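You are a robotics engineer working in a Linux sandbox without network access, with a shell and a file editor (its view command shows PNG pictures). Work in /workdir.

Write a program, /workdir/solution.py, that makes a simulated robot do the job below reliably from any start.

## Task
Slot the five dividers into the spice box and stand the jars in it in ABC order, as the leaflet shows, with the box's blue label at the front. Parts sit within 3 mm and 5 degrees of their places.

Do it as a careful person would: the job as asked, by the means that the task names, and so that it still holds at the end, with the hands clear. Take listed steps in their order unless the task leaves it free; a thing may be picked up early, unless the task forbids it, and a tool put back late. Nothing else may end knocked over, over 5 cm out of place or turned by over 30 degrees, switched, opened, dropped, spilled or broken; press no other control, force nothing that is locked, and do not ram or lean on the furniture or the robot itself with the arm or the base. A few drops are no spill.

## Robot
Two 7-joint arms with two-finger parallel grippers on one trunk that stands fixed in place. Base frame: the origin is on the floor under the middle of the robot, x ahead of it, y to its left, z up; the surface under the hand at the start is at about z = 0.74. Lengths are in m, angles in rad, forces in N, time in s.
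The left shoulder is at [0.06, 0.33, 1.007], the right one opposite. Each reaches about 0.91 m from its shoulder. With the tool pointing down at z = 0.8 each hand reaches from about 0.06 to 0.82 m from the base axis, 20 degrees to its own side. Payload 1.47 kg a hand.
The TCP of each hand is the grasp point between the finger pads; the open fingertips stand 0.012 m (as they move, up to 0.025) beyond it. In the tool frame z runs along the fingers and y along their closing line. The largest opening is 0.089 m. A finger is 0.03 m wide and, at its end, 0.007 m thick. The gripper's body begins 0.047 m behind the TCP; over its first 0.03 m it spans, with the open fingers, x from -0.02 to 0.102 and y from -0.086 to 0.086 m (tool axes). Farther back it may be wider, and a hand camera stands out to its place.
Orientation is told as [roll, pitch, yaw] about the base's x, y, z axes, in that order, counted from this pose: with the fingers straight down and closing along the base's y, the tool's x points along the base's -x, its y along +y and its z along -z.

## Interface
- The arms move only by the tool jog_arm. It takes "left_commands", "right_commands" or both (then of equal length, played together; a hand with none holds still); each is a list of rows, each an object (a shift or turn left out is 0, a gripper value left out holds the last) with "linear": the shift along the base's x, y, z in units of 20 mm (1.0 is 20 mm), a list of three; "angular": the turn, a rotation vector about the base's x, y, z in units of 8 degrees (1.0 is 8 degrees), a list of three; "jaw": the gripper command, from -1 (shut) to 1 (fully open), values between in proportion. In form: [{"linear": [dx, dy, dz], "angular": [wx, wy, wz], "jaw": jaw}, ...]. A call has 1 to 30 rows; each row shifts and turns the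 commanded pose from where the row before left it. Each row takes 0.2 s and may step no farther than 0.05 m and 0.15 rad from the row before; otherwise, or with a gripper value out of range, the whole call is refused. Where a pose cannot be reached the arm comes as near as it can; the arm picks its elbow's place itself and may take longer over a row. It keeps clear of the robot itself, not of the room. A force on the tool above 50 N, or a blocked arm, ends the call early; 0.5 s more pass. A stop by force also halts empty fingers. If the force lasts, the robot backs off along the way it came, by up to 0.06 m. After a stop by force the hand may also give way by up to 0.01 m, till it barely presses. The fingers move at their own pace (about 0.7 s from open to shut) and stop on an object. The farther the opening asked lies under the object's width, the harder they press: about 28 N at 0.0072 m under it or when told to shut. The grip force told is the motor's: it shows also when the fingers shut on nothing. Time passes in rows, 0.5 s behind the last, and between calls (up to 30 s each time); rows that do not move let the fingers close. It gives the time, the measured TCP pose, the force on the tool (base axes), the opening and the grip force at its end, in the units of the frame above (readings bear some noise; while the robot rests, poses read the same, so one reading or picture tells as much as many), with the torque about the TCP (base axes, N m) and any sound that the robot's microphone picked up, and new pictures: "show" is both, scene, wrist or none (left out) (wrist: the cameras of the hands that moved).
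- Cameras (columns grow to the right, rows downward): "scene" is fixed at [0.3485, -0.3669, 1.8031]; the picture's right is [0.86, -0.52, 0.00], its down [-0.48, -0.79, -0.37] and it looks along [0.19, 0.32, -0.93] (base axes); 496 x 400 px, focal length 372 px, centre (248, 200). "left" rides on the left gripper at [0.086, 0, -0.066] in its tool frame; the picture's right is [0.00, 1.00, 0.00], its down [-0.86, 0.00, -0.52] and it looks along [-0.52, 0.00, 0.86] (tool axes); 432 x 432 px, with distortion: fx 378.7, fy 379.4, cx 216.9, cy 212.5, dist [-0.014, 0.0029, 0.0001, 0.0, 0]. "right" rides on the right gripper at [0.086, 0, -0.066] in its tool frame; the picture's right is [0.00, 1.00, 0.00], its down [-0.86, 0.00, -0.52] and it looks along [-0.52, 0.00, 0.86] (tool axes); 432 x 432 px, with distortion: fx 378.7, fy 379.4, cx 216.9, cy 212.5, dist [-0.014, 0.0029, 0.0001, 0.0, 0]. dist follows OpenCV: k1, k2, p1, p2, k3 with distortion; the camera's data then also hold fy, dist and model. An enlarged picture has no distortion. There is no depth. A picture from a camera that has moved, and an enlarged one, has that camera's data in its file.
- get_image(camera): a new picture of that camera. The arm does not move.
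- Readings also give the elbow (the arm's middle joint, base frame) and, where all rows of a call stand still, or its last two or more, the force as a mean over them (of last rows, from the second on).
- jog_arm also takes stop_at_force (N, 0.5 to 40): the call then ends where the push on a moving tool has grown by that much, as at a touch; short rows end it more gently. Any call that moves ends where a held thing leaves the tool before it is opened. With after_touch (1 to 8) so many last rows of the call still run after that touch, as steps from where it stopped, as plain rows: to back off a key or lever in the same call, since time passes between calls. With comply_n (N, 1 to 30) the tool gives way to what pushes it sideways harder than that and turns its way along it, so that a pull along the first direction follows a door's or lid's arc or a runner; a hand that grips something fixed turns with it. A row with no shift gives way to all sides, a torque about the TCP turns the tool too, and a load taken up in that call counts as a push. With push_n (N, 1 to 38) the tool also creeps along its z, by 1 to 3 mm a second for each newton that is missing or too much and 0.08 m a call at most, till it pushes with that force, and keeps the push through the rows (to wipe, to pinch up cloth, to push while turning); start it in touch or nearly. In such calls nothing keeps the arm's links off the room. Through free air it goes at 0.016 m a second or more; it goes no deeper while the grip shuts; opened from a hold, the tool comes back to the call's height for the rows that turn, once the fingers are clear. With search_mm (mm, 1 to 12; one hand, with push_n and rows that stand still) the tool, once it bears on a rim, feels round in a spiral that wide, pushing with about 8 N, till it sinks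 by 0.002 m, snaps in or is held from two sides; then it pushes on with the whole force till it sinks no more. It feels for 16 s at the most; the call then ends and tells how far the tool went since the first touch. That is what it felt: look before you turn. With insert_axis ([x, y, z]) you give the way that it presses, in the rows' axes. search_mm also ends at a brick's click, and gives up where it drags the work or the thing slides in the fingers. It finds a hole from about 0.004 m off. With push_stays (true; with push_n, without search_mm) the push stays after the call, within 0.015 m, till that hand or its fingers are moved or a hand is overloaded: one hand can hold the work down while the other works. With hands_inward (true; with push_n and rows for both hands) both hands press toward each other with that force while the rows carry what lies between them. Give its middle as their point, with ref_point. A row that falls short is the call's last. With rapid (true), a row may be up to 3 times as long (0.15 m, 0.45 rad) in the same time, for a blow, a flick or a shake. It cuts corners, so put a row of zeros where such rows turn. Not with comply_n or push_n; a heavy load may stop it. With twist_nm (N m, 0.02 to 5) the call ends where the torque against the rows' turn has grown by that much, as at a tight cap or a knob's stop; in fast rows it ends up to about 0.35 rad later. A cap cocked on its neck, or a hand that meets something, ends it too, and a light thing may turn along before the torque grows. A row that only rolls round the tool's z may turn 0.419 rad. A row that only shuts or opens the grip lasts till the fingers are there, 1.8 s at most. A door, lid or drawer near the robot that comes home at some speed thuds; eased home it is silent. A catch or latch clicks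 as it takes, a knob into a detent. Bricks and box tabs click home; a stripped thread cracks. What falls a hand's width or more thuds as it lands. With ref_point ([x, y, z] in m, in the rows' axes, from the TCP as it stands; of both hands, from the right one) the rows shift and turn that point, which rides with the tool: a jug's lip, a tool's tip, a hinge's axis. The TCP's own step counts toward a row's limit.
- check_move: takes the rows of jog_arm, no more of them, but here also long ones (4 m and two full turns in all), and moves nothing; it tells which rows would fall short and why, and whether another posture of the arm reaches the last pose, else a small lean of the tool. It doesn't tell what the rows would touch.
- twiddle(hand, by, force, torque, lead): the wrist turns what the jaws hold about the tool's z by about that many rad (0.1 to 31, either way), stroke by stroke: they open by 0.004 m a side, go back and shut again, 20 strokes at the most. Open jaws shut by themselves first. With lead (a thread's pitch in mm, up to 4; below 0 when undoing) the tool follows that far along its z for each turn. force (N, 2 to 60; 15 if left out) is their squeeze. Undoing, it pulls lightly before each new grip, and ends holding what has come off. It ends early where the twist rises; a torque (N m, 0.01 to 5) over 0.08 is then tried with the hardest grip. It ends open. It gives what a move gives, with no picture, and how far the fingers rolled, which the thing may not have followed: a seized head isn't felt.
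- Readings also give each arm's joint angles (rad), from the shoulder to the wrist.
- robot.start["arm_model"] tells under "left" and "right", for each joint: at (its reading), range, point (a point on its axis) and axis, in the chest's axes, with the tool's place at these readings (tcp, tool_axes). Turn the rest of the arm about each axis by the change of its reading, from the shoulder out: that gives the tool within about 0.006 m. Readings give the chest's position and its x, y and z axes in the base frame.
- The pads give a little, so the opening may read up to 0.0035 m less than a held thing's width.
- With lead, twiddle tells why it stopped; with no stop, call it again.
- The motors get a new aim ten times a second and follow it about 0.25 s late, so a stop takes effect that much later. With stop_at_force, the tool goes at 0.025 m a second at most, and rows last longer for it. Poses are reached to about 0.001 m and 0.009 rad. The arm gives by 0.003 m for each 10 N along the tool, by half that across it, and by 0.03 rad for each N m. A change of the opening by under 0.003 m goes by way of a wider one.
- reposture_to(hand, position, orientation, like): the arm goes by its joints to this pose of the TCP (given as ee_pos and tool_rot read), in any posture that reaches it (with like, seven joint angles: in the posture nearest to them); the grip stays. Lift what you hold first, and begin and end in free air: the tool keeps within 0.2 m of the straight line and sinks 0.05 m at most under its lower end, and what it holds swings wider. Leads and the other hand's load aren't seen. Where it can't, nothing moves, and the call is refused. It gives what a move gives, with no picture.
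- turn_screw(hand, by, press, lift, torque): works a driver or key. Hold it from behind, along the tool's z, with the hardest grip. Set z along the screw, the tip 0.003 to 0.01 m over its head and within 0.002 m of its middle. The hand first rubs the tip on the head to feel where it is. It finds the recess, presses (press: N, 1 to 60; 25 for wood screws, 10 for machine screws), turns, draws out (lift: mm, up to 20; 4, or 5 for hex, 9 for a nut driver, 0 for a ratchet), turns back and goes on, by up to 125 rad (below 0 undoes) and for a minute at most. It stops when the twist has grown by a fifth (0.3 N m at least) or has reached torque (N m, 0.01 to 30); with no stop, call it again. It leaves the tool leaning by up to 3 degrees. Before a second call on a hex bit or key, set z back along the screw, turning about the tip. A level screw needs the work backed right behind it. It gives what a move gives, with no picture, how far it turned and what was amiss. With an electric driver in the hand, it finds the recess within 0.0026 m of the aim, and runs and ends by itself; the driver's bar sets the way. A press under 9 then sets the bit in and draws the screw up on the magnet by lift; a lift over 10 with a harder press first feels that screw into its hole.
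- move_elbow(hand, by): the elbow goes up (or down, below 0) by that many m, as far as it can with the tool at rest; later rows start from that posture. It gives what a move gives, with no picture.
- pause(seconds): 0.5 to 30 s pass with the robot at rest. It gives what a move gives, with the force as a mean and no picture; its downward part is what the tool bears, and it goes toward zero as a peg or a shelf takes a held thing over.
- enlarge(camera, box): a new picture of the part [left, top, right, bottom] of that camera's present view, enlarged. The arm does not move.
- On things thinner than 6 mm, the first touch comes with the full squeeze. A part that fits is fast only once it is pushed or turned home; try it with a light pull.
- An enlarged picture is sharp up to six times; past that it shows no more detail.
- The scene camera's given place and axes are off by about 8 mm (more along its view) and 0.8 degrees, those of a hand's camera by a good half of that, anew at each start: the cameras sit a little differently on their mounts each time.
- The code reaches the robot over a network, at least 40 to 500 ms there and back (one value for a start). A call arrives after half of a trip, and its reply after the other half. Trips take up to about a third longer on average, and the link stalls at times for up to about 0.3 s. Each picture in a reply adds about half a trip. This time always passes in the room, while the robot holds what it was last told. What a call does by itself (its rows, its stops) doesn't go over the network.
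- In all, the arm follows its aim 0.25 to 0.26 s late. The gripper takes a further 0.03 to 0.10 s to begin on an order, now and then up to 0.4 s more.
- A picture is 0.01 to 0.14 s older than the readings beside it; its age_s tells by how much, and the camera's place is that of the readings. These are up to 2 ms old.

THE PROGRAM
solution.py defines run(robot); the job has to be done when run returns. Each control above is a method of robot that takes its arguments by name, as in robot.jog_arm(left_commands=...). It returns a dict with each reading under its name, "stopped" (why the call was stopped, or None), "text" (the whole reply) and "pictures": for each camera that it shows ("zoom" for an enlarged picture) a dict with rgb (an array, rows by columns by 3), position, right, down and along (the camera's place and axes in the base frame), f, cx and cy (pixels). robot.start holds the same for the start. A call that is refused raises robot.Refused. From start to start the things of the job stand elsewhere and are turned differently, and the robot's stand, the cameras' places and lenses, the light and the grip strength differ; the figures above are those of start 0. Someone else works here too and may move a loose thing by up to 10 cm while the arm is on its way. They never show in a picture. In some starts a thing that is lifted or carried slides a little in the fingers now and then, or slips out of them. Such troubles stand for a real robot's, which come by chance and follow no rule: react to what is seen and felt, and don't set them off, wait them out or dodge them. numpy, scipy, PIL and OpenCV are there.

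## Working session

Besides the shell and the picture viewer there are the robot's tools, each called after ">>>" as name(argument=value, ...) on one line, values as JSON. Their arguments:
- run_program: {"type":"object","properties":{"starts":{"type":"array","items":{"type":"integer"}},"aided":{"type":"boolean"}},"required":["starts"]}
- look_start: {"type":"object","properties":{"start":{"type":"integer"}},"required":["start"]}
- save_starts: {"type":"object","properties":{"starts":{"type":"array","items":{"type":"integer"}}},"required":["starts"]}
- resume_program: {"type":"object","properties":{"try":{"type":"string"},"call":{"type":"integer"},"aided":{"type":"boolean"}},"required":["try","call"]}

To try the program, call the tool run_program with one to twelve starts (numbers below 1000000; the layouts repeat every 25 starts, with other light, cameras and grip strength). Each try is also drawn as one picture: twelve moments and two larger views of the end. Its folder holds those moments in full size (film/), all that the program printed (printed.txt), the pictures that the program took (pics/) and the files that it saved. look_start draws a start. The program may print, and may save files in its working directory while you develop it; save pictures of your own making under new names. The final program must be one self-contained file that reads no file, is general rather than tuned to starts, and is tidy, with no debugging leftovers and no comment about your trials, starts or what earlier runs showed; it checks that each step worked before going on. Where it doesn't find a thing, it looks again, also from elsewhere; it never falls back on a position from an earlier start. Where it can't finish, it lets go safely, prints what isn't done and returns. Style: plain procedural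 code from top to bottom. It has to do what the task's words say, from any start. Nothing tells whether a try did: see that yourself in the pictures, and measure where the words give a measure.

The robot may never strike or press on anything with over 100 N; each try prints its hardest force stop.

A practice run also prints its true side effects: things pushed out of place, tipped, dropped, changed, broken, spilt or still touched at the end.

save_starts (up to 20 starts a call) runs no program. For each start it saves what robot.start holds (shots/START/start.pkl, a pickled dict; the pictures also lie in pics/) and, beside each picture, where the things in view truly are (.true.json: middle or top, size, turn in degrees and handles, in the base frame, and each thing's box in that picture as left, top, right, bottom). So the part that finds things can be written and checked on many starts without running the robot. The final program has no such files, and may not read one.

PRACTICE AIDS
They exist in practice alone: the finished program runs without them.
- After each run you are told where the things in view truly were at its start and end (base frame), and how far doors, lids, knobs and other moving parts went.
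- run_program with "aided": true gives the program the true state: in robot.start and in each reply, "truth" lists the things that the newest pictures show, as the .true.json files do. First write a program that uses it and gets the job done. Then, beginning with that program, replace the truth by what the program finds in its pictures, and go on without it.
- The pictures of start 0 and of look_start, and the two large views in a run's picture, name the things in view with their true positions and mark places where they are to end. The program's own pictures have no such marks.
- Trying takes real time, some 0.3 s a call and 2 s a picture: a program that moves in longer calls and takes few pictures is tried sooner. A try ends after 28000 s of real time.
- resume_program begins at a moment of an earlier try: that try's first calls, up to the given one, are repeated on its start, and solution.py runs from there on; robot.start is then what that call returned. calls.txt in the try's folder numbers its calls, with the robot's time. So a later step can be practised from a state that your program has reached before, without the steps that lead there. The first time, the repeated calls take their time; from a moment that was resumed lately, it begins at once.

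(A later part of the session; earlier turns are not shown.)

```bash
cd /workdir && cat src/g_spot.py src/h_look.py
```

```text
# ---------------------------------------------------------------- finding a part in any pose

def grips_on(point, slopes, up, depth, width, plunge=0.0):
    """Grips in a part's frame, with the camera to either side.

    The fingers come in over the part's axis number up, at these angles (degrees) to its x, and the TCP stays that
    far short of the point. With a plunge they go on by that much, or till they touch what the part lies on.
    """
    grips, x, side = [], np.eye(3)[0], np.eye(3)[up]
    for slope, flip in itertools.product(np.radians(slopes), (1, -1)):
        fingers, closing = -math.cos(slope) * x - math.sin(slope) * side, flip * np.cross(x, side)
        grips.append({"point": np.array(point) - depth * fingers, "axes": np.stack([np.cross(closing, fingers), closing, fingers], 1),
                      "up": up, "width": width, "opening": max(width + 0.012, 0.022), "plunge": plunge, "along": point[0]})
    return grips


def divider_model(kind):
    """A divider with x along it and z toward its top.

    Its edges are rows of a point, a direction and the normals of the two faces that meet there.
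    """
    half, (x, y, z) = np.array([DIVIDER_LENGTH[kind], DIVIDER_THICK, DIVIDER_HEIGHT]) / 2, np.eye(3)
    edges, spots, grips = [], [], []
    for face, sign in itertools.product((y, -y), (1, -1)):
        edges += [(half * (t * x + face + sign * z), x, face, sign * z) for t in np.linspace(-0.92, 0.92, 8)]
        edges += [(half * (sign * x + face + t * z), z, face, sign * x) for t in np.linspace(-0.7, 0.7, 4)]
        for notch, depth in itertools.product(*NOTCHES[kind]):
            edges.append((half * face + (notch + sign * 0.0027) * x + depth * z, z, face, face))
        spots += [half * (t * x + face + 0.6 * sign * z) for t in (-0.88, 0.15, 0.88)]
    for along in (0.0, 0.03, 0.06, half[0] - 0.012, half[0] + 0.002):
        grips += grips_on((along, 0.0, 0.012), (90, 76, 64, 104), 2, 0.012, DIVIDER_THICK)
        for sign in (1, -1)[:1 + (along > 0)]:
            grips += grips_on((sign * along, half[1], 0.0), (90, 78, 102), 1, fingertip(0.052), DIVIDER_HEIGHT, 0.009)
    return {"name": kind + " divider", "round": False, "half": half, "edges": np.array(edges), "sure": 0.68, "grips": grips,
            "paints": [(WOODS[kind], np.array(spots))], "turns": [np.eye(3), rotation(math.pi * z)]}


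def jar_model(name):
    """A jar with x from its foot to its lid; its edges are those seen from its y side."""
    half, (x, y, z) = np.array([JAR_HEIGHT / 2, JAR_RADIUS, JAR_RADIUS]), np.eye(3)
    edges = [(t * x + side * JAR_RADIUS * z, x, y, y) for t in np.r_[-0.033:0.016:0.008, 0.026, 0.034] for side in (1, -1)]
    for angle in np.radians(np.arange(15, 360, 30)):
        out = math.sin(angle) * y + math.cos(angle) * z
        rings = (-0.039, 0.0195, -x), (0.013, JAR_RADIUS, out), (0.023, LID_RADIUS, out), (0.039, 0.0205, x)
        edges += [(t * x + radius * out, np.cross(x, out), out, end) for t, radius, end in rings]
    around = JAR_RADIUS * np.array([y, 0.7 * (y + z), 0.7 * (y - z)])
    paints = [(JARS[name][0], around + 0.031 * x), (SPICES[name], np.r_[around - 0.03 * x, around + 0.008 * x])]
    places = (0.024, (0, 20, 40, 52, 70, 90)), (0.0, (70, 90, 110)), (-0.024, (90, 110, 128, 140))
    grips = [grip for along, slopes in places for grip in grips_on((along, 0.0, 0.0), slopes, 1, 0.012, 2 * JAR_RADIUS)]
    return {"name": name + " jar", "round": True, "half": half, "edges": np.array(edges), "sure": 0.54, "grips": grips,
            "paints": paints, "turns": rotation(np.radians(np.arange(0, 360, 15))[:, None] * x)}


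def rim_model():
    points, normals = box_outline()
    ups = np.tile(UP, (len(points), 1))
    return {"round": False, "edges": np.stack([points, np.cross(normals, UP), ups, ups], 1)}


def edge_field(view, prisms):
    """The picture's edges as complex numbers of twice their normal's angle, less those of the known boards."""
    weight = cv2.erode(view["clear"], np.ones((3, 3)))
    for x, y, yaw, half_x, half_y, radius, top in prisms:
        if min(half_x, half_y) < 0.006 and radius == 0:
            corners = place((x, y, yaw), [(a * half_x, b * half_y, top) for a, b in ((1, 1), (1, -1), (-1, -1), (-1, 1))])
            cv2.polylines(weight, [np.rint(project(view, corners)).astype(np.int32)], True, 0.0, 3)
    slope = edge_slopes(view["rgb"])
    return weight * slope / (cv2.dilate(np.abs(slope), np.ones((3, 3))) + 0.001)


def likeness(view, colour):
    """How like this shade each pixel is, from -1 to 1, whether it lies in light or in shadow."""
    shades = shade(cv2.blur(view["rgb"], (3, 3))) - state["table shade"][view["hand"]]
    wanted = np.array(colour[:2])
    depth = np.clip(shades[..., :2] @ wanted / (wanted @ wanted), 0.6, 1.6)
    misfit = np.dstack([shades[..., :2] - depth[..., None] * wanted, 0.15 * (shades[..., 2] - colour[2])])
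    allowed = 0.1 + 0.15 * np.linalg.norm(wanted)
    return (view["clear"] * (2 / (1 + (misfit ** 2).sum(2) / allowed ** 2) - 1)).astype(np.float32)


def smoothed(field, blur):
    """An edge field as two planes, blurred, with its crests kept about one high."""
    return cv2.GaussianBlur(np.dstack([field.real, field.imag]), (0, 0), blur) * max(0.55 * blur, 1)


def pose_scores(view, field, paints, model, centres, axes, least_seen=1.0):
    """How well poses of a part fit a view's edges and colours; at least that share of its edges is to be in view."""
    sight = unit(camera(view)[0] - centres)
    if model["round"]:
        across = unit(np.cross(axes[..., 0], sight))
        axes = np.stack([axes[..., 0], np.cross(across, axes[..., 0]), across], -1)
    to_base, sight, edges = axes.transpose(0, 2, 1), (sight[:, None] @ axes)[:, 0], model["edges"]
    points = centres[:, None] + edges[:, 0] @ to_base
    pixels = project(view, points)
    along = (project(view, points + 0.001 * edges[:, 1] @ to_base) - pixels) @ [1, 1j]
    weight = np.abs(along) * ((sight @ edges[:, 2].T > 0) | (sight @ edges[:, 3].T > 0))
    agree = -(sample(field, pixels) @ [1, 1j] * np.exp(-2j * np.angle(along))).real
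    counted = np.maximum((weight * sample(view["clear"], pixels)).sum(1), least_seen * weight.sum(1))
    score = (weight * agree).sum(1) / counted
    for paint, (_, spots) in zip(paints, model["paints"]):
        score += 0.3 / len(paints) * sample(paint, project(view, centres[:, None] + spots @ to_base)).mean(1)
    return score


def sunk(model, centres, axes, prisms):
    """How deep each pose puts the part into the table or into these obstacles."""
    half = model["half"]
    spine = centres[:, None] + np.linspace(-0.8, 0.8, 5)[:, None] * half[0] * axes[:, None, :, 0]
    inside = 0.6 * half[1] - gaps(spine.reshape(-1, 3), prisms).min(1).reshape(-1, 5).mean(1)
    down = np.abs(axes[:, 2]) * half
    girth = np.hypot(down[:, 1], down[:, 2]) if model["round"] else down[:, 1] + down[:, 2]
    return np.maximum(inside, 0) + np.maximum(TABLE + down[:, 0] + girth - centres[:, 2], 0)


def edge_guesses(view, field, paints, model, random, count=20000):
    """Random poses that lay one of the part's long edges on an edge in the picture, beside its colour."""
    weight = np.abs(field) ** 2 * (cv2.dilate(np.max(paints, 0), np.ones((9, 9))) + 1.05) ** 2
    rows, columns = np.divmod(random.choice(weight.size, count, p=(weight / weight.sum()).ravel()), weight.shape[1])
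    origin, axes = camera(view)
    rays = np.c_[(np.c_[columns, rows] - view["centre"]) / view["focal"], np.ones(count)] @ axes.T
    angle = np.angle(smoothed(field, 1.5)[rows, columns] @ [1, 1j]) / 2
    level = unit(np.cross(np.cross(rays, np.c_[-np.sin(angle), np.cos(angle)] @ axes[:, :2].T), UP))
    tilt, roll = random.normal(size=(2, count, 1)) * random.integers(2, size=(2, count, 1))
    tilt *= 0.8 if model["round"] else 0.15
    long = unit(np.cos(tilt) * level + np.sin(tilt) * unit(rays)) * random.choice([-1, 1], (count, 1))
    wide = unit(np.cross(long, UP)) * random.choice([-1, 1], (count, 1))
    if not model["round"]:
        wide[::2] = unit(UP - long * long[:, 2:] + 0.4 * roll * wide)[::2]
    height = TABLE + model["half"][1] + model["half"][2] * wide[:, 2] + 0.11 * random.random(count) ** 2
    points = origin + rays * ((height - origin[2]) / np.minimum(rays[:, 2], -0.1))[:, None]
    centres = points + random.uniform(-1, 1, (count, 1)) * model["half"][0] * long - model["half"][2] * wide
    return centres, np.stack([long, np.cross(wide, long), wide], -1)


def nudged(centres, axes, size, model, random):
    """Poses shifted and turned at random, each in a few of its six ways, and now and then turned over."""
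    count = len(centres)
    steps = size * random.normal(size=(count, 6)) * (random.random((count, 6)) < 0.45) * [3, 2, 1, 3, 1, 1.5]
    turns = steps[:, 3:] / model["half"][[2, 0, 0]]
    turns += math.pi * np.eye(3)[random.integers(2, size=count)] * (random.random((count, 1)) < 0.06)
    return centres + (axes @ steps[:, :3, None])[..., 0], axes @ rotation(turns)


def locate(views, model, prisms):
    """The pose (middle, axes) in which a part fits these views best, and its score.

    Many guesses are bettered side by side, on ever sharper edges, while the poorer ones are left behind.
    """
    random = np.random.default_rng(0)
    sharp = [edge_field(view, [] if model["round"] else prisms) for view in views]
    paints = [[likeness(view, colour) for colour, _ in model["paints"]] for view in views]

    def rate(centres, axes, fields):
        fits = [pose_scores(*sight, model, centres, axes) for sight in zip(views, fields, paints)]
        return np.mean(fits, 0) - 30 * sunk(model, centres, axes, prisms)

    guesses = [edge_guesses(*sight, model, random) for sight in zip(views, sharp, paints)]
    scores = np.concatenate([rate(*guess, [smoothed(field, 4.0) for field in sharp]) for guess in guesses])
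    centres, axes = map(np.concatenate, zip(*guesses))
    for blur, kept, size in SEARCH_STAGES:
        fields, order = [smoothed(field, blur) for field in sharp], np.argsort(-scores)
        distinct = np.sort(np.unique(np.rint(centres[order] / (8 * size)), axis=0, return_index=True)[1])
        centres, axes = centres[order[distinct[:kept]]], axes[order[distinct[:kept]]]
        scores, parents = rate(centres, axes, fields), np.arange(2400) % len(centres)
        for _ in range(6):
            children = nudged(centres[parents], axes[parents], size, model, random)
            for parent, *child in zip(parents, rate(*children, fields), *children):
                if child[0] > scores[parent]:
                    scores[parent], centres[parent], axes[parent] = child
    return (centres[scores.argmax()], axes[scores.argmax()]), scores.max()


def seen_shift(view, model, pose, direction, most):
    """How far a close view shows a part shifted from its pose in this direction; None if it doesn't show it."""
    steps = np.linspace(-most, most, 61)
    scores = pose_scores(view, smoothed(edge_field(view, []), 2.0), [], model, pose[0] + steps[:, None] * direction,
                         np.tile(pose[1], (len(steps), 1, 1)), 0.1)
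    note('  hover', model.get("name"), round(scores.max(), 2), round(1000 * steps[scores.argmax()], 1))  #dbg
    return steps[scores.argmax()] if scores.max() > 0.25 else None


# ---------------------------------------------------------------- looking

def look(hand, held=None):
    """A new view of this hand's camera; held is a block of the tool frame that hides a part of it."""
    picture = state["robot"].get_image(camera=hand)["pictures"][hand]
    view = make_view(hand, picture, reading(hand, "gripper_width"), held)
    keep(hand, picture, held)  #dbg
    return view


def view_pose(hand, target, distance, wrist=0.0, slant=(0.0, 0.0)):
    """A tool pose whose camera looks at the target with this slant, or as near to that as the arm can."""
    out = bearing(hand, target)
    for change in sorted(np.arange(-0.5, 0.9, 0.05), key=abs):
        for twist in (0.0, 0.5, -0.5, 1.0, -1.0):
            lean = np.array(slant) + change * toward(out)[:2]
            axes = tool_axes(out + wrist + twist, lean) @ rotation([0.0, CAMERA_SLANT, 0.0])
            tool = target - distance * tool_axes(0, lean)[:, 2] - axes @ CAMERA_PLACE, axes
            if tool[0][2] > TRAVEL_HEIGHT and reaches(hand, *tool) and wrist_bend(hand, *tool) > 0.3:
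                if room(tool, FULL_OPENING, [FAR_AWAY]) > 0.012:
                    return tool
    return None


def look_at(hand, target, distance, wrist=0.0, slant=(0.0, 0.0)):
    """Look at a target with the empty hand; gives a list with the view, which is empty if the arm can't."""
    goal = view_pose(hand, np.array(target, float), distance, wrist, slant)
    if goal is None:
        return []
    use(hand)
    travel(hand, goal, opening=FULL_OPENING, within=0.03)
    return [look(hand)]


def nearer_hand(point):
    return "left" if point[1] > 0 else "right"


def look_over(hand, spots):
    return [view for x, y in spots for view in look_at(hand, (x, y, TABLE), 0.56)]


def spot_box(views):
    score, pose = best_match(wood_map(views, BOX_RIM - 0.007), box_pattern)
    note('spot box', round(score, 2), pose.round(3))  #dbg
    return pose if score > 0.55 else None


def calibrate_hand(hand, views, box_known):
    """Calibrate a hand's camera on the box, which is looked at from several sides."""
    for distance in (0.32, 0.38, 0.44):
        middle = at_height(state["box"], BOX_RIM)
        for wrist, slant in ((-2.0, 0.45), (0.0, 0.0), (2.0, 0.45)):
            views = views + look_at(hand, middle, distance, wrist, -slant * toward(bearing(hand, middle) + wrist)[:2])
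        box, agreeing = calibrate(hand, views, state["box"], box_known)
        note('calibrated', hand, round(agreeing, 2), box.round(4), (1000 * state["mount"][hand]).round(1))  #dbg
        if agreeing > 0.6:
            state["box"] = box
            return views
        state["mount"][hand], box_known = np.zeros(7), False
        views = look_at(hand, middle, 0.56)
        box = spot_box(views)
        state["box"] = state["box"] if box is None else box
    raise RuntimeError(f"the {hand} camera could not be calibrated on the box")


def label_share(views, side):
    """How much of the label's place on a long wall (side: 1 or -1 along the box's y) is not wood; None if unseen."""
    grid = grid_points((0.052, 0.009), 0.003, 0)
    points = place(state["box"], np.dstack([grid[..., 0], grid[..., 2] + side * BOX_HALF[1], grid[..., 1] + 0.77]))
    normal = side * toward(state["box"][2] + math.pi / 2)
    shares = []
    for view in views:
        shades, seen = shades_at(view, points)
        if seen.mean() > 0.6 and unit(view["origin"] - points[3, 17]) @ normal > 0.22:
            shares.append(1 - is_wood(shades)[seen].mean())
    return min(shares, default=None)


def find_label(views):
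    """Turn the box's frame so that its y runs from the label's wall to the back."""
    for side in (-1, 1):
        normal = side * toward(state["box"][2] + math.pi / 2)
        wall = at_height(state["box"], 0.77) + BOX_HALF[1] * normal
        if label_share(views, side) is None:
            hand = nearer_hand(wall + 0.2 * normal)
            facing = wrap(angle_of(normal) - bearing(hand, wall))
            views = views + look_at(hand, wall, 0.33, np.clip(facing, -2.0, 2.0), -0.45 * normal[:2])
    front, back = (0.5 if share is None else share for share in (label_share(views, -1), label_share(views, 1)))
    note('label', front, back)  #dbg
    if abs(front - back) < 0.25:
        raise RuntimeError("the box's label was not found")
    if back > front:
        state["box"] = combine(state["box"], (0, 0, math.pi))


def measure_box(hand):
    """Look at the box from above and note its pose; if it has been moved, search for it. Gives the views."""
    guess = state["box"]
    for wrist in (0.0, 1.3, -1.3):
        views = look_at(hand, at_height(guess, BOX_RIM), 0.32, wrist)
        pose = fit_outline(views, guess, box_outline()) if views else None
        if pose is not None:
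            note('box', hand, (1000 * (pose - state["box"])).round(1))  #dbg
            state["box"] = pose
            return views
        pose = spot_box(look_at(hand, at_height(guess, BOX_RIM), 0.52, wrist))
        if pose is not None:
            guess = np.r_[pose[:2], guess[2] + wrap(2 * (pose[2] - guess[2])) / 2]
    raise RuntimeError("the box was not found")


def spot_rack(views):
    """The rack's rough pose in these views."""
    field = wood_map(views, RACKED_TOP - 0.01)
    field[(np.abs(local(state["box"], table_grid(0))[..., :2]) < BOX_HALF + 0.012).all(-1)] = -1
    score, rack = best_match(field, rack_pattern)
    note('rack', round(score, 2), rack.round(3))  #dbg
    return rack


def find_rack(guess):
    """Look at the rack from above and note its pose, which the two long dividers in it give."""
    for wrist in (0.0, 1.3, -1.3, 0.6):
        views = look_at("right", at_height(guess, RACKED_TOP), 0.42, wrist)
        guess = spot_rack(views) if views else guess
        ends = [fit_outline(views, combine(guess, (0, y, 0)), divider_outline("long")) if views else None
                for y in (-RACK_PITCH, RACK_PITCH)]
        if ends[0] is not None and ends[1] is not None:
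            state["rack"] = rack = np.mean(ends, 0)
            note('rack found', rack.round(4), (1000 * (ends[1] - ends[0])).round(1))  #dbg
            state["racked"] = {k: combine(rack, (0, (k - 2) * RACK_PITCH, 0)) for k in range(len(RACK_ORDER))}
            return
    raise RuntimeError("the dividers were not found")


def note_jars(views):
    """Note the jars that these views show standing on the table or in the box; gives their names."""
    best = {}
    for view, floor in itertools.product(views, (TABLE, BOX_FLOOR)):
        for name, (pose, fit) in lids_in(view, floor + JAR_HEIGHT).items():
            if fit > best.get(name, 0) and in_box(pose) == (floor == BOX_FLOOR):
                best[name], state["jars"][name] = fit, pose
    return set(best)


def survey():
    """Find the box, the dividers, the jars and the free table, and calibrate both hand cameras."""
    views = {}
    for hand, spots in SURVEY_SPOTS.items():
        views[hand] = look_over(hand, spots)
        state["table shade"][hand] = table_shade(views[hand])
    state["box"] = spot_box(views["left"] + views["right"])
    if state["box"] is None:
        state["box"] = spot_box(look_over("left", [(0.6, 0.1)]) + look_over("right", [(0.6, -0.1), (0.6, -0.3)]))
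    if state["box"] is None:
        raise RuntimeError("the box was not found")
    close = calibrate_hand("right", views["right"], False)
    find_rack(spot_rack(views["right"] + views["left"]))
    close += calibrate_hand("left", views["left"], True)
    find_label(close)
    note_jars(close)
    for x, y in ((0.55, 0.25), (0.78, 0.15), (0.78, 0.4), (0.5, 0.45), (0.45, 0.05)):
        if len(state["jars"]) < len(JARS):
            note_jars(look_at("left", (x, y, TABLE), 0.42, 0.8))
    note('jars', {k: v.round(3).tolist() for k, v in state["jars"].items()})  #dbg
    map_table(close + views["right"] + views["left"])
```

```bash
cd /workdir && cat src/h_pick.py src/i_jars.py
```

```text
# ---------------------------------------------------------------- picking up a part in any pose

def holds(hand, width):
    return width - 0.0037 < reading(hand, "gripper_width") < width + 0.004


def withdraw(hand, opening):
    """Open the fingers and lift the hand clear, and note where that was."""
    set_opening(hand, opening)
    point, axes = state["aim"][hand] = tool_pose(hand)
    state["let go at"] = point
    move(hand, [(at_height(point, max(point[2] + 0.02, TRAVEL_HEIGHT)), axes)], 0.08, rest=1)


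def on_part(pose, grip):
    """The tool pose for a grip that is given in a part's frame."""
    return pose[0] + pose[1] @ grip["point"], pose[1] @ grip["axes"]


def backed(tool, distance):
    return shifted(tool, -distance * tool[1][:, 2])


def effort(hand, pose, grip, prisms):
    """What it costs a hand to hold a part at this pose, in tilt, stretch, twist and lack of room; None if it can't."""
    tool = on_part(pose, grip)
    tilt = math.acos(np.clip(-tool[1][2, 2], -1, 1))
    tools = [tool, backed(tool, 0.07), shifted(tool, 0.09 * UP)]
    if tilt > 1.0 or not all(reaches(hand, *each, FULL_STRETCH) for each in tools):
        return None
    free = min(room(backed(tool, distance), grip["opening"], prisms) for distance in (0.0, 0.03, 0.07))
    stretch = max(np.linalg.norm(wrist_span(hand, *each)) for each in tools)
    failures = sum(np.linalg.norm(tool[0] - point) < 0.01 and np.allclose(tool[1], axes, atol=0.2) for point, axes in state["failed"])
    cost = tilt ** 2 + 6 * max(stretch - 0.61, 0) + 0.02 * wrist_angle(hand, *tool) ** 2 + 100 * max(0.004 - free, 0)
    return cost + failures if free > 0.0005 else None


def ways_to_grip(model, pose, prisms):
    """The ways to grip a part at this pose, easiest first, as (effort, hand, the grip's number, the part's pose)."""
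    options = []
    for hand, (number, grip), turn in itertools.product(SHOULDER, enumerate(model["grips"]), model["turns"]):
        turned = pose[0], pose[1] @ turn
        options.append((effort(hand, turned, grip, prisms), hand, number, turned))
    return sorted((option for option in options if option[0] is not None), key=lambda option: option[0])


def resting_poses(model, up, near, prisms):
    """Poses on the free table within reach, the nearest first, with that axis of the part pointing up."""
    spots = free_spots(prisms)
    spots = spots[np.min([np.abs(np.linalg.norm(spots[:, :2] - point[:2], axis=1) - 0.5) for point in SHOULDER.values()], 0) < 0.14]
    for spot in spots[np.argsort(np.linalg.norm(spots[:, :2] - near[:2], axis=1))][:400:5]:
        for heading in np.radians(np.arange(0, 360, 30)):
            pose = spot + model["half"][up] * UP, rotation(heading * UP) @ np.roll(np.eye(3), 2 - up, axis=0)
            spine = spot + np.linspace(-1, 1, 7)[:, None] * model["half"][0] * pose[1][:, 0]
            if gaps(spine - UP, prisms).min() > 0.05 and on_map(state["surface"], spine + (spine - spot) * 0.2).all():
                yield pose


def plan_pick(model, pose, prisms, onward):
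    """Choose how to grip a part; onward holds the effort that follows for each hand and grip that can place it.

    Gives the hand, the grip's number and the part's pose. If none of those grips can be had, it gives another
    one with a resting pose where they can; if there's no grip at all, None.
    """
    options = ways_to_grip(model, pose, prisms)
    direct = [option for option in options if option[1:3] in onward]
    if direct:
        return *min(direct, key=lambda option: option[0] + onward[option[1:3]][0])[1:], None
    for _, hand, number, turned in options[:8]:
        grip = model["grips"][number]
        rests = (rest for rest in resting_poses(model, grip["up"], pose[0], prisms) if effort(hand, rest, grip, prisms) is not None)
        for rest in itertools.islice(rests, 12):
            if any(option[1:3] in onward for option in ways_to_grip(model, rest, prisms)):
                return hand, number, turned, rest
    return None


def take_part(hand, model, pose, grip, lift):
    """Look at a part from close by, grip it and lift it; gives the grip as made, or None if it isn't in the hand."""
    tool, state["let go at"] = on_part(pose, grip), pose[0]
    state["failed"].append(tool)
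    use(hand)
    if travel(hand, backed(tool, 0.07), max(TRAVEL_HEIGHT, tool[0][2] + lift), opening=grip["opening"]):
        return None
    shift = seen_shift(look(hand), model, pose, tool[1][:, 1], 0.025 if model["round"] else 0.002)
    if shift is None:
        return None
    tool = shifted(tool, shift * tool[1][:, 1] * model["round"])
    if not (move(hand, [backed(tool, 0.06), tool], 0.05, stop_at_force=5.0) or settle(hand, tool, 0.001, 3)):
        if grip["plunge"] and move(hand, [backed(tool, -grip["plunge"])], 0.01, stop_at_force=2.0):
            move(hand, [backed(tool_pose(hand), 0.0015)], rest=1)
        set_opening(hand, 0.0)
        point, axes = tool_pose(hand)
        note('gripped', reading(hand, 'gripper_width'), (1000 * (point - tool[0]) @ axes).round(1), reading(hand, 'wrist_force'), reading(hand, 'ft_torque'))  #dbg
        look(hand)  #dbg
        if holds(hand, grip["width"]):
            state["failed"].pop()
            offset, pitch = (point - tool[0]) @ tool[1] * [1, 0, 1], turn_between(tool[1], axes) @ tool[1] * [0, 1, 0]
            move(hand, [shifted(tool, lift * UP)], 0.06, rest=1)
            if holds(hand, grip["width"]):
                return dict(grip, point=grip["point"] + grip["axes"] @ offset, axes=grip["axes"] @ rotation(pitch))
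    note('LOST', model["name"], reading(hand, 'gripper_width'), tool_pose(hand)[0] - tool[0])  #dbg
    withdraw(hand, grip["opening"])
    return None


def put_part_down(hand, grip, poses):
    """Lower the held part till it touches, at the first of these poses that the arm gets to, and let go of it."""
    for pose in poses:
        tool = on_part(pose, grip)
        stopped = travel(hand, shifted(tool, 0.09 * UP), TURNING_HEIGHT, 0.15)
        if not holds(hand, grip["width"]):
            break
        if not stopped:
            if not (move(hand, [shifted(tool, 0.01 * UP)], 0.05, stop_at_force=3.0) or settle(hand, shifted(tool, 0.01 * UP), 0.001, 2)):
                move(hand, [shifted(tool, -0.008 * UP)], 0.015, stop_at_force=2.0)
            break
    note('put down', (1000 * (tool_pose(hand)[0] - tool[0])).round(1), reading(hand, 'gripper_width'))  #dbg
    withdraw(hand, grip["opening"])


def look_around(spot):
    """Views of a place from three sides."""
    hand, target = nearer_hand(spot - [0.0, -0.05, 0.0]), at_height(spot, TABLE + 0.03)
    return [view for wrist, slant in ((1.3, 0.35), (0.0, 0.0), (-1.3, 0.35))
            for view in look_at(hand, target, 0.38, wrist, -slant * toward(bearing(hand, target) + wrist)[:2])]


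def find_part(model, key, near):
    """Search for a jar (key: its name) or a divider (key: its number), around this place first and then farther off.

    Gives its pose; for a jar that is seen standing it notes that and gives None.
    """
    grid = [np.array([x, y, 0.0]) for x in (0.38, 0.58, 0.78) for y in np.arange(-0.6, 0.7, 0.2)]
    spots, best = [at_height(near, 0.0)] + sorted(grid, key=lambda spot: np.linalg.norm(spot[:2] - near[:2]))[:14], (0.0, None)
    for spot in spots:
        for _ in range(2):
            views = look_around(spot)
            if key in note_jars(views):
                return None
            pose, score = locate(views, model, obstacles(key)) if len(views) > 1 else (None, 0.0)
            note('located', model["name"], spot.round(2), round(score, 2), pose and (pose[0].round(3), pose[1][2].round(2)))  #dbg
            best = max(best, (score, pose), key=lambda found: found[0])
            if score < model["sure"] - 0.25 or np.linalg.norm(pose[0][:2] - spot[:2]) < 0.1:
                break
            spot = pose[0]
        if best[0] > model["sure"]:
            break
    if best[0] < model["sure"] - 0.1:
        raise RuntimeError(f"the {model['name']} was not found")
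    return best[1]


# ---------------------------------------------------------------- handling jars

def grasp_as_made(hand, pose):
    """The tool's present pose in the frame of a thing that the fingers have just centred between them."""
    point, axes = tool_pose(hand)
    across = unit(axes[:, 1] * [1, 1, 0])
    middle = at_height(pose, 0) + across * (across @ (point - at_height(pose, 0)))
    return local((*middle[:2], pose[2]), point), rotation(-pose[2] * UP) @ axes


def jar_grasps(tilt):
    """Tool poses on a jar that stands on the table, in its own frame, all round at this tilt."""
    turns = [tool_axes(heading, tilt * toward(heading)[:2]) for heading in np.radians(np.arange(0, 360, 15))]
    return [((TABLE + JAR_HEIGHT - 0.015) * UP - 0.012 * axes[:, 2], axes) for axes in turns]


def on_jar(pose, grasp):
    return on_thing(pose, grasp, lid_height(pose) - TABLE - JAR_HEIGHT)


def before_jar(tool):
    """Where the hand looks at a jar before it closes in."""
    return shifted(tool, 0.05 * (1 + tool[1][2, 2]) * UP - 0.05 * tool[1][:, 2])


def carried(tool, grasp):
    """The tool over this pose, high enough for its jar to pass over the others."""
    return at_height(tool[0], grasp[0][2] + JAR_HEIGHT + 0.02), tool[1]


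def jar_ease(hand, pose, grasp, prisms):
    """How well the hand can hold a jar at this pose: its room, a little less for a strained arm; below 0 if not."""
    tool = on_jar(pose, grasp)
    if not all(reaches(hand, *t, FULL_STRETCH) for t in (tool, before_jar(tool), carried(tool, grasp))):
        return -1.0
    strain = max(np.linalg.norm(wrist_span(hand, *carried(tool, grasp))) - 0.6, 0.0)
    free = min(room(tool, JAR_OPENING, prisms), room(before_jar(tool), JAR_OPENING, prisms), 0.01)
    return free - 0.0015 if free < 0.002 else free * (1 - 12 * strain - 0.05 * abs(wrist_angle(hand, *tool))) + 0.001


def plan_into_cell(name):
    """The hand and the upright grasp that take a jar straight to its cell, or None."""
    prisms, best = obstacles(name), (0.001, None)
    for hand in SHOULDER:
        for grasp in jar_grasps(0.0):
            at_cell = jar_ease(hand, cell(name), grasp, prisms)
            if at_cell > best[0]:
                at_jar = jar_ease(hand, state["jars"][name], grasp, prisms)
                best = max(best, (min(at_cell, at_jar), (hand, grasp, cell(name))), key=lambda b: b[0])
        if best[0] > 0.004:
            break
    return best[1]


def plan_aside(name, keep_clear=()):
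    """The hand, the grasp and the free spot for bringing a jar within the left hand's easy reach, or None."""
    pose, prisms = state["jars"][name], obstacles(name)
    spots = free_spots(prisms + list(keep_clear))
    spots = spots[np.abs(np.linalg.norm(spots[:, :2] - SHOULDER["left"][:2], axis=1) - 0.53) < 0.11]
    spots = spots[np.argsort(np.linalg.norm(spots[:, :2] - pose[:2], axis=1))]
    for tilt in np.radians([0, 15, 30, 45, 58]):
        options = [(jar_ease(hand, pose, grasp, prisms), hand, grasp) for hand in SHOULDER for grasp in jar_grasps(tilt)]
        for ease, hand, grasp in sorted(options, key=lambda option: -option[0])[:4]:
            for spot in spots[:400:3] if ease > 0.002 else []:
                for turn in (0.0, 0.5, -0.5, 1.0, -1.0, 1.5, -1.5):
                    goal = np.r_[spot[:2], wrap(pose[2] + turn)]
                    if jar_ease(hand, goal, grasp, prisms) > 0.005:
                        return hand, grasp, goal
    return None


def right_jar(name, pose):
    """Pick up a jar that has fallen and stand it on a free spot, or first lay it where that can be done."""
    model, prisms, onward = jar_model(name), obstacles(name), {}
    if pose[1][2, 0] > 0.97 and pose[0][2] < BOX_FLOOR + JAR_HEIGHT / 2 + 0.004:
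        pose = pose[0], pose[1] @ rotation(math.pi * UP)
    for hand, (number, grip) in itertools.product(SHOULDER, enumerate(model["grips"])):
        for rest in resting_poses(model, 0, pose[0], prisms) if grip["axes"][0, 2] < -0.6 else []:
            cost = effort(hand, rest, grip, prisms)
            if cost is not None and cost < 1.2:
                onward[hand, number] = cost, rest
                break
    plan = plan_pick(model, pose, prisms, onward)
    if plan is None:
        raise RuntimeError(f"the fallen {name} jar is out of reach")
    hand, number, pose, rest = plan
    note('right jar', name, hand, number, np.degrees(heading_and_lean(on_part(pose, model["grips"][number])[1])[1]).round(), rest is None)  #dbg
    made = take_part(hand, model, pose, model["grips"][number], 0.09)
    if made is not None:
        put_part_down(hand, made, [rest or onward[hand, number][1], pose])


def find_jar(name, near):
    """Find a jar, which may have been moved or have fallen, and see to it that it stands."""
    for _ in range(7):
        if name in note_jars(look_at(nearer_hand(near + [0.0, 0.12, 0.0]), at_height(near, TABLE + 0.04), 0.38)):
            return
        pose = find_part(jar_model(name), name, near)
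        if pose is None:
            return
        right_jar(name, pose)
        near = state["let go at"]
    raise RuntimeError(f"the fallen {name} jar could not be stood up")


def take_jar(hand, name, grasp):
    """Look at a jar from close by, grip it and lift it; gives the grasp as made, or None if it isn't in the hand."""
    pose = state["jars"][name]
    use(hand)
    if travel(hand, before_jar(on_jar(pose, grasp)), opening=JAR_OPENING):
        return None
    seen = lids_in(look(hand), lid_height(pose))
    note('take', name, hand, pose.round(3), np.degrees(heading_and_lean(on_jar(pose, grasp)[1])[0]).round(), np.degrees(np.linalg.norm(heading_and_lean(grasp[1])[1])).round(), {k: round(float(v[1]), 2) for k, v in seen.items()}, name in seen and (1000 * (seen[name][0] - pose)).round(1))  #dbg
    if name not in seen or np.linalg.norm(seen[name][0][:2] - pose[:2]) > 0.005:
        return None
    state["jars"][name] = seen[name][0]
    if abs(wrap(seen[name][0][2] - pose[2])) > 0.12:
        return None
    pose = seen[name][0]
    tool = on_jar(pose, grasp)
    if move(hand, [tool], 0.05, stop_at_force=5.0) or settle(hand, tool, 0.0015, 2):
        withdraw(hand, JAR_OPENING)
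        return None
    set_opening(hand, 0.0)
    if holds(hand, 2 * JAR_RADIUS):
        made = grasp_as_made(hand, pose)
        made = shifted(made, (TABLE + JAR_HEIGHT - lid_height(pose)) * UP)
        move(hand, [carried(tool, grasp)], 0.08, rest=1)
        if holds(hand, 2 * JAR_RADIUS):
            return made
    note('LOST', name, reading(hand, 'gripper_width'), tool_pose(hand)[0] - tool[0])  #dbg
    withdraw(hand, JAR_OPENING)
    return None


def lower_jar(hand, grasp, goal):
    """Carry the held jar over a pose and lower it till it touches; gives whether it stands on the floor there."""
    tool = on_jar(goal, grasp)
    above, near = carried(tool, grasp), shifted(tool, 0.008 * UP)
    if travel(hand, above, above[0][2], 0.15) or settle(hand, above, 0.0015, 2):
        return False
    look(hand)  #dbg
    if not (move(hand, [near], 0.05, stop_at_force=3.0) or settle(hand, near, 0.0008, 3)):
        move(hand, [shifted(tool, -0.005 * UP)], 0.015, stop_at_force=2.5)
    note('set', (1000 * (tool_pose(hand)[0] - tool[0])).round(1), reading(hand, 'wrist_force'), reading(hand, 'gripper_width'))  #dbg
    return tool_pose(hand)[0][2] < tool[0][2] + 0.02


def set_jar_down(hand, name, grasp, goal):
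    """Stand the held jar at a pose, or else back where it came from; gives whether it is seen standing after."""
    for spot in (goal, state["jars"][name]):
        down = lower_jar(hand, grasp, spot)
        if not holds(hand, 2 * JAR_RADIUS):
            break
        if down:
            state["jars"][name] = state["let go at"] = spot
            set_opening(hand, JAR_OPENING)
            move(hand, [before_jar(on_jar(spot, grasp))], 0.06, rest=1)
            seen = note_jars([look(hand)])
            note('stood', name, name in seen, (1000 * local(spot, at_height(state["jars"][name], 0))[:2]).round(1), np.degrees(wrap(state["jars"][name][2] - spot[2])).round(1))  #dbg
            return name in seen
    note('LOST in carry', name, reading(hand, 'gripper_width'), tool_pose(hand)[0])  #dbg
    withdraw(hand, JAR_OPENING)
    return False


def shift_jar(name, plan):
    hand, grasp, goal = plan
    state["let go at"] = state["jars"][name]
    made = take_jar(hand, name, grasp)
    if made is None or not set_jar_down(hand, name, made, goal):
        find_jar(name, state["let go at"])


def set_aside(name, keep_clear=()):
    """Bring a jar to a free spot; if its neighbours are in the hand's way, bring the nearest of them instead."""
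    jars = [jar for jar, pose in state["jars"].items() if not in_box(pose) or jar == name]
    for jar in sorted(jars, key=lambda each: np.linalg.norm(state["jars"][each][:2] - state["jars"][name][:2]))[:4]:
        plan = plan_aside(jar, list(keep_clear) + [prism(state["jars"][name], (0, 0), 1.0, 0.08)] * (jar != name))
        if plan is not None:
            note('aside', jar, plan[0], plan[2].round(3))  #dbg
            return shift_jar(jar, plan)
    raise RuntimeError(f"the {name} jar is out of reach")


def in_place(name, within=0.0018):
    error = state["jars"][name] - cell(name)
    return np.linalg.norm(error[:2]) < within and abs(wrap(error[2])) < 28 * within


def stand_jar(name):
    """Stand a jar in its cell, with its label to the front."""
    if name not in state["jars"]:
        find_jar(name, np.array([0.6, 0.25, 0.0]))
    for attempt in range(10):
        if in_place(name, 0.0018 if attempt < 5 else 0.0026):
            return
        plan = plan_into_cell(name)
        if plan is None:
            set_aside(name)
        else:
            shift_jar(name, plan)
    raise RuntimeError(f"the {name} jar could not be stood in its cell")
```

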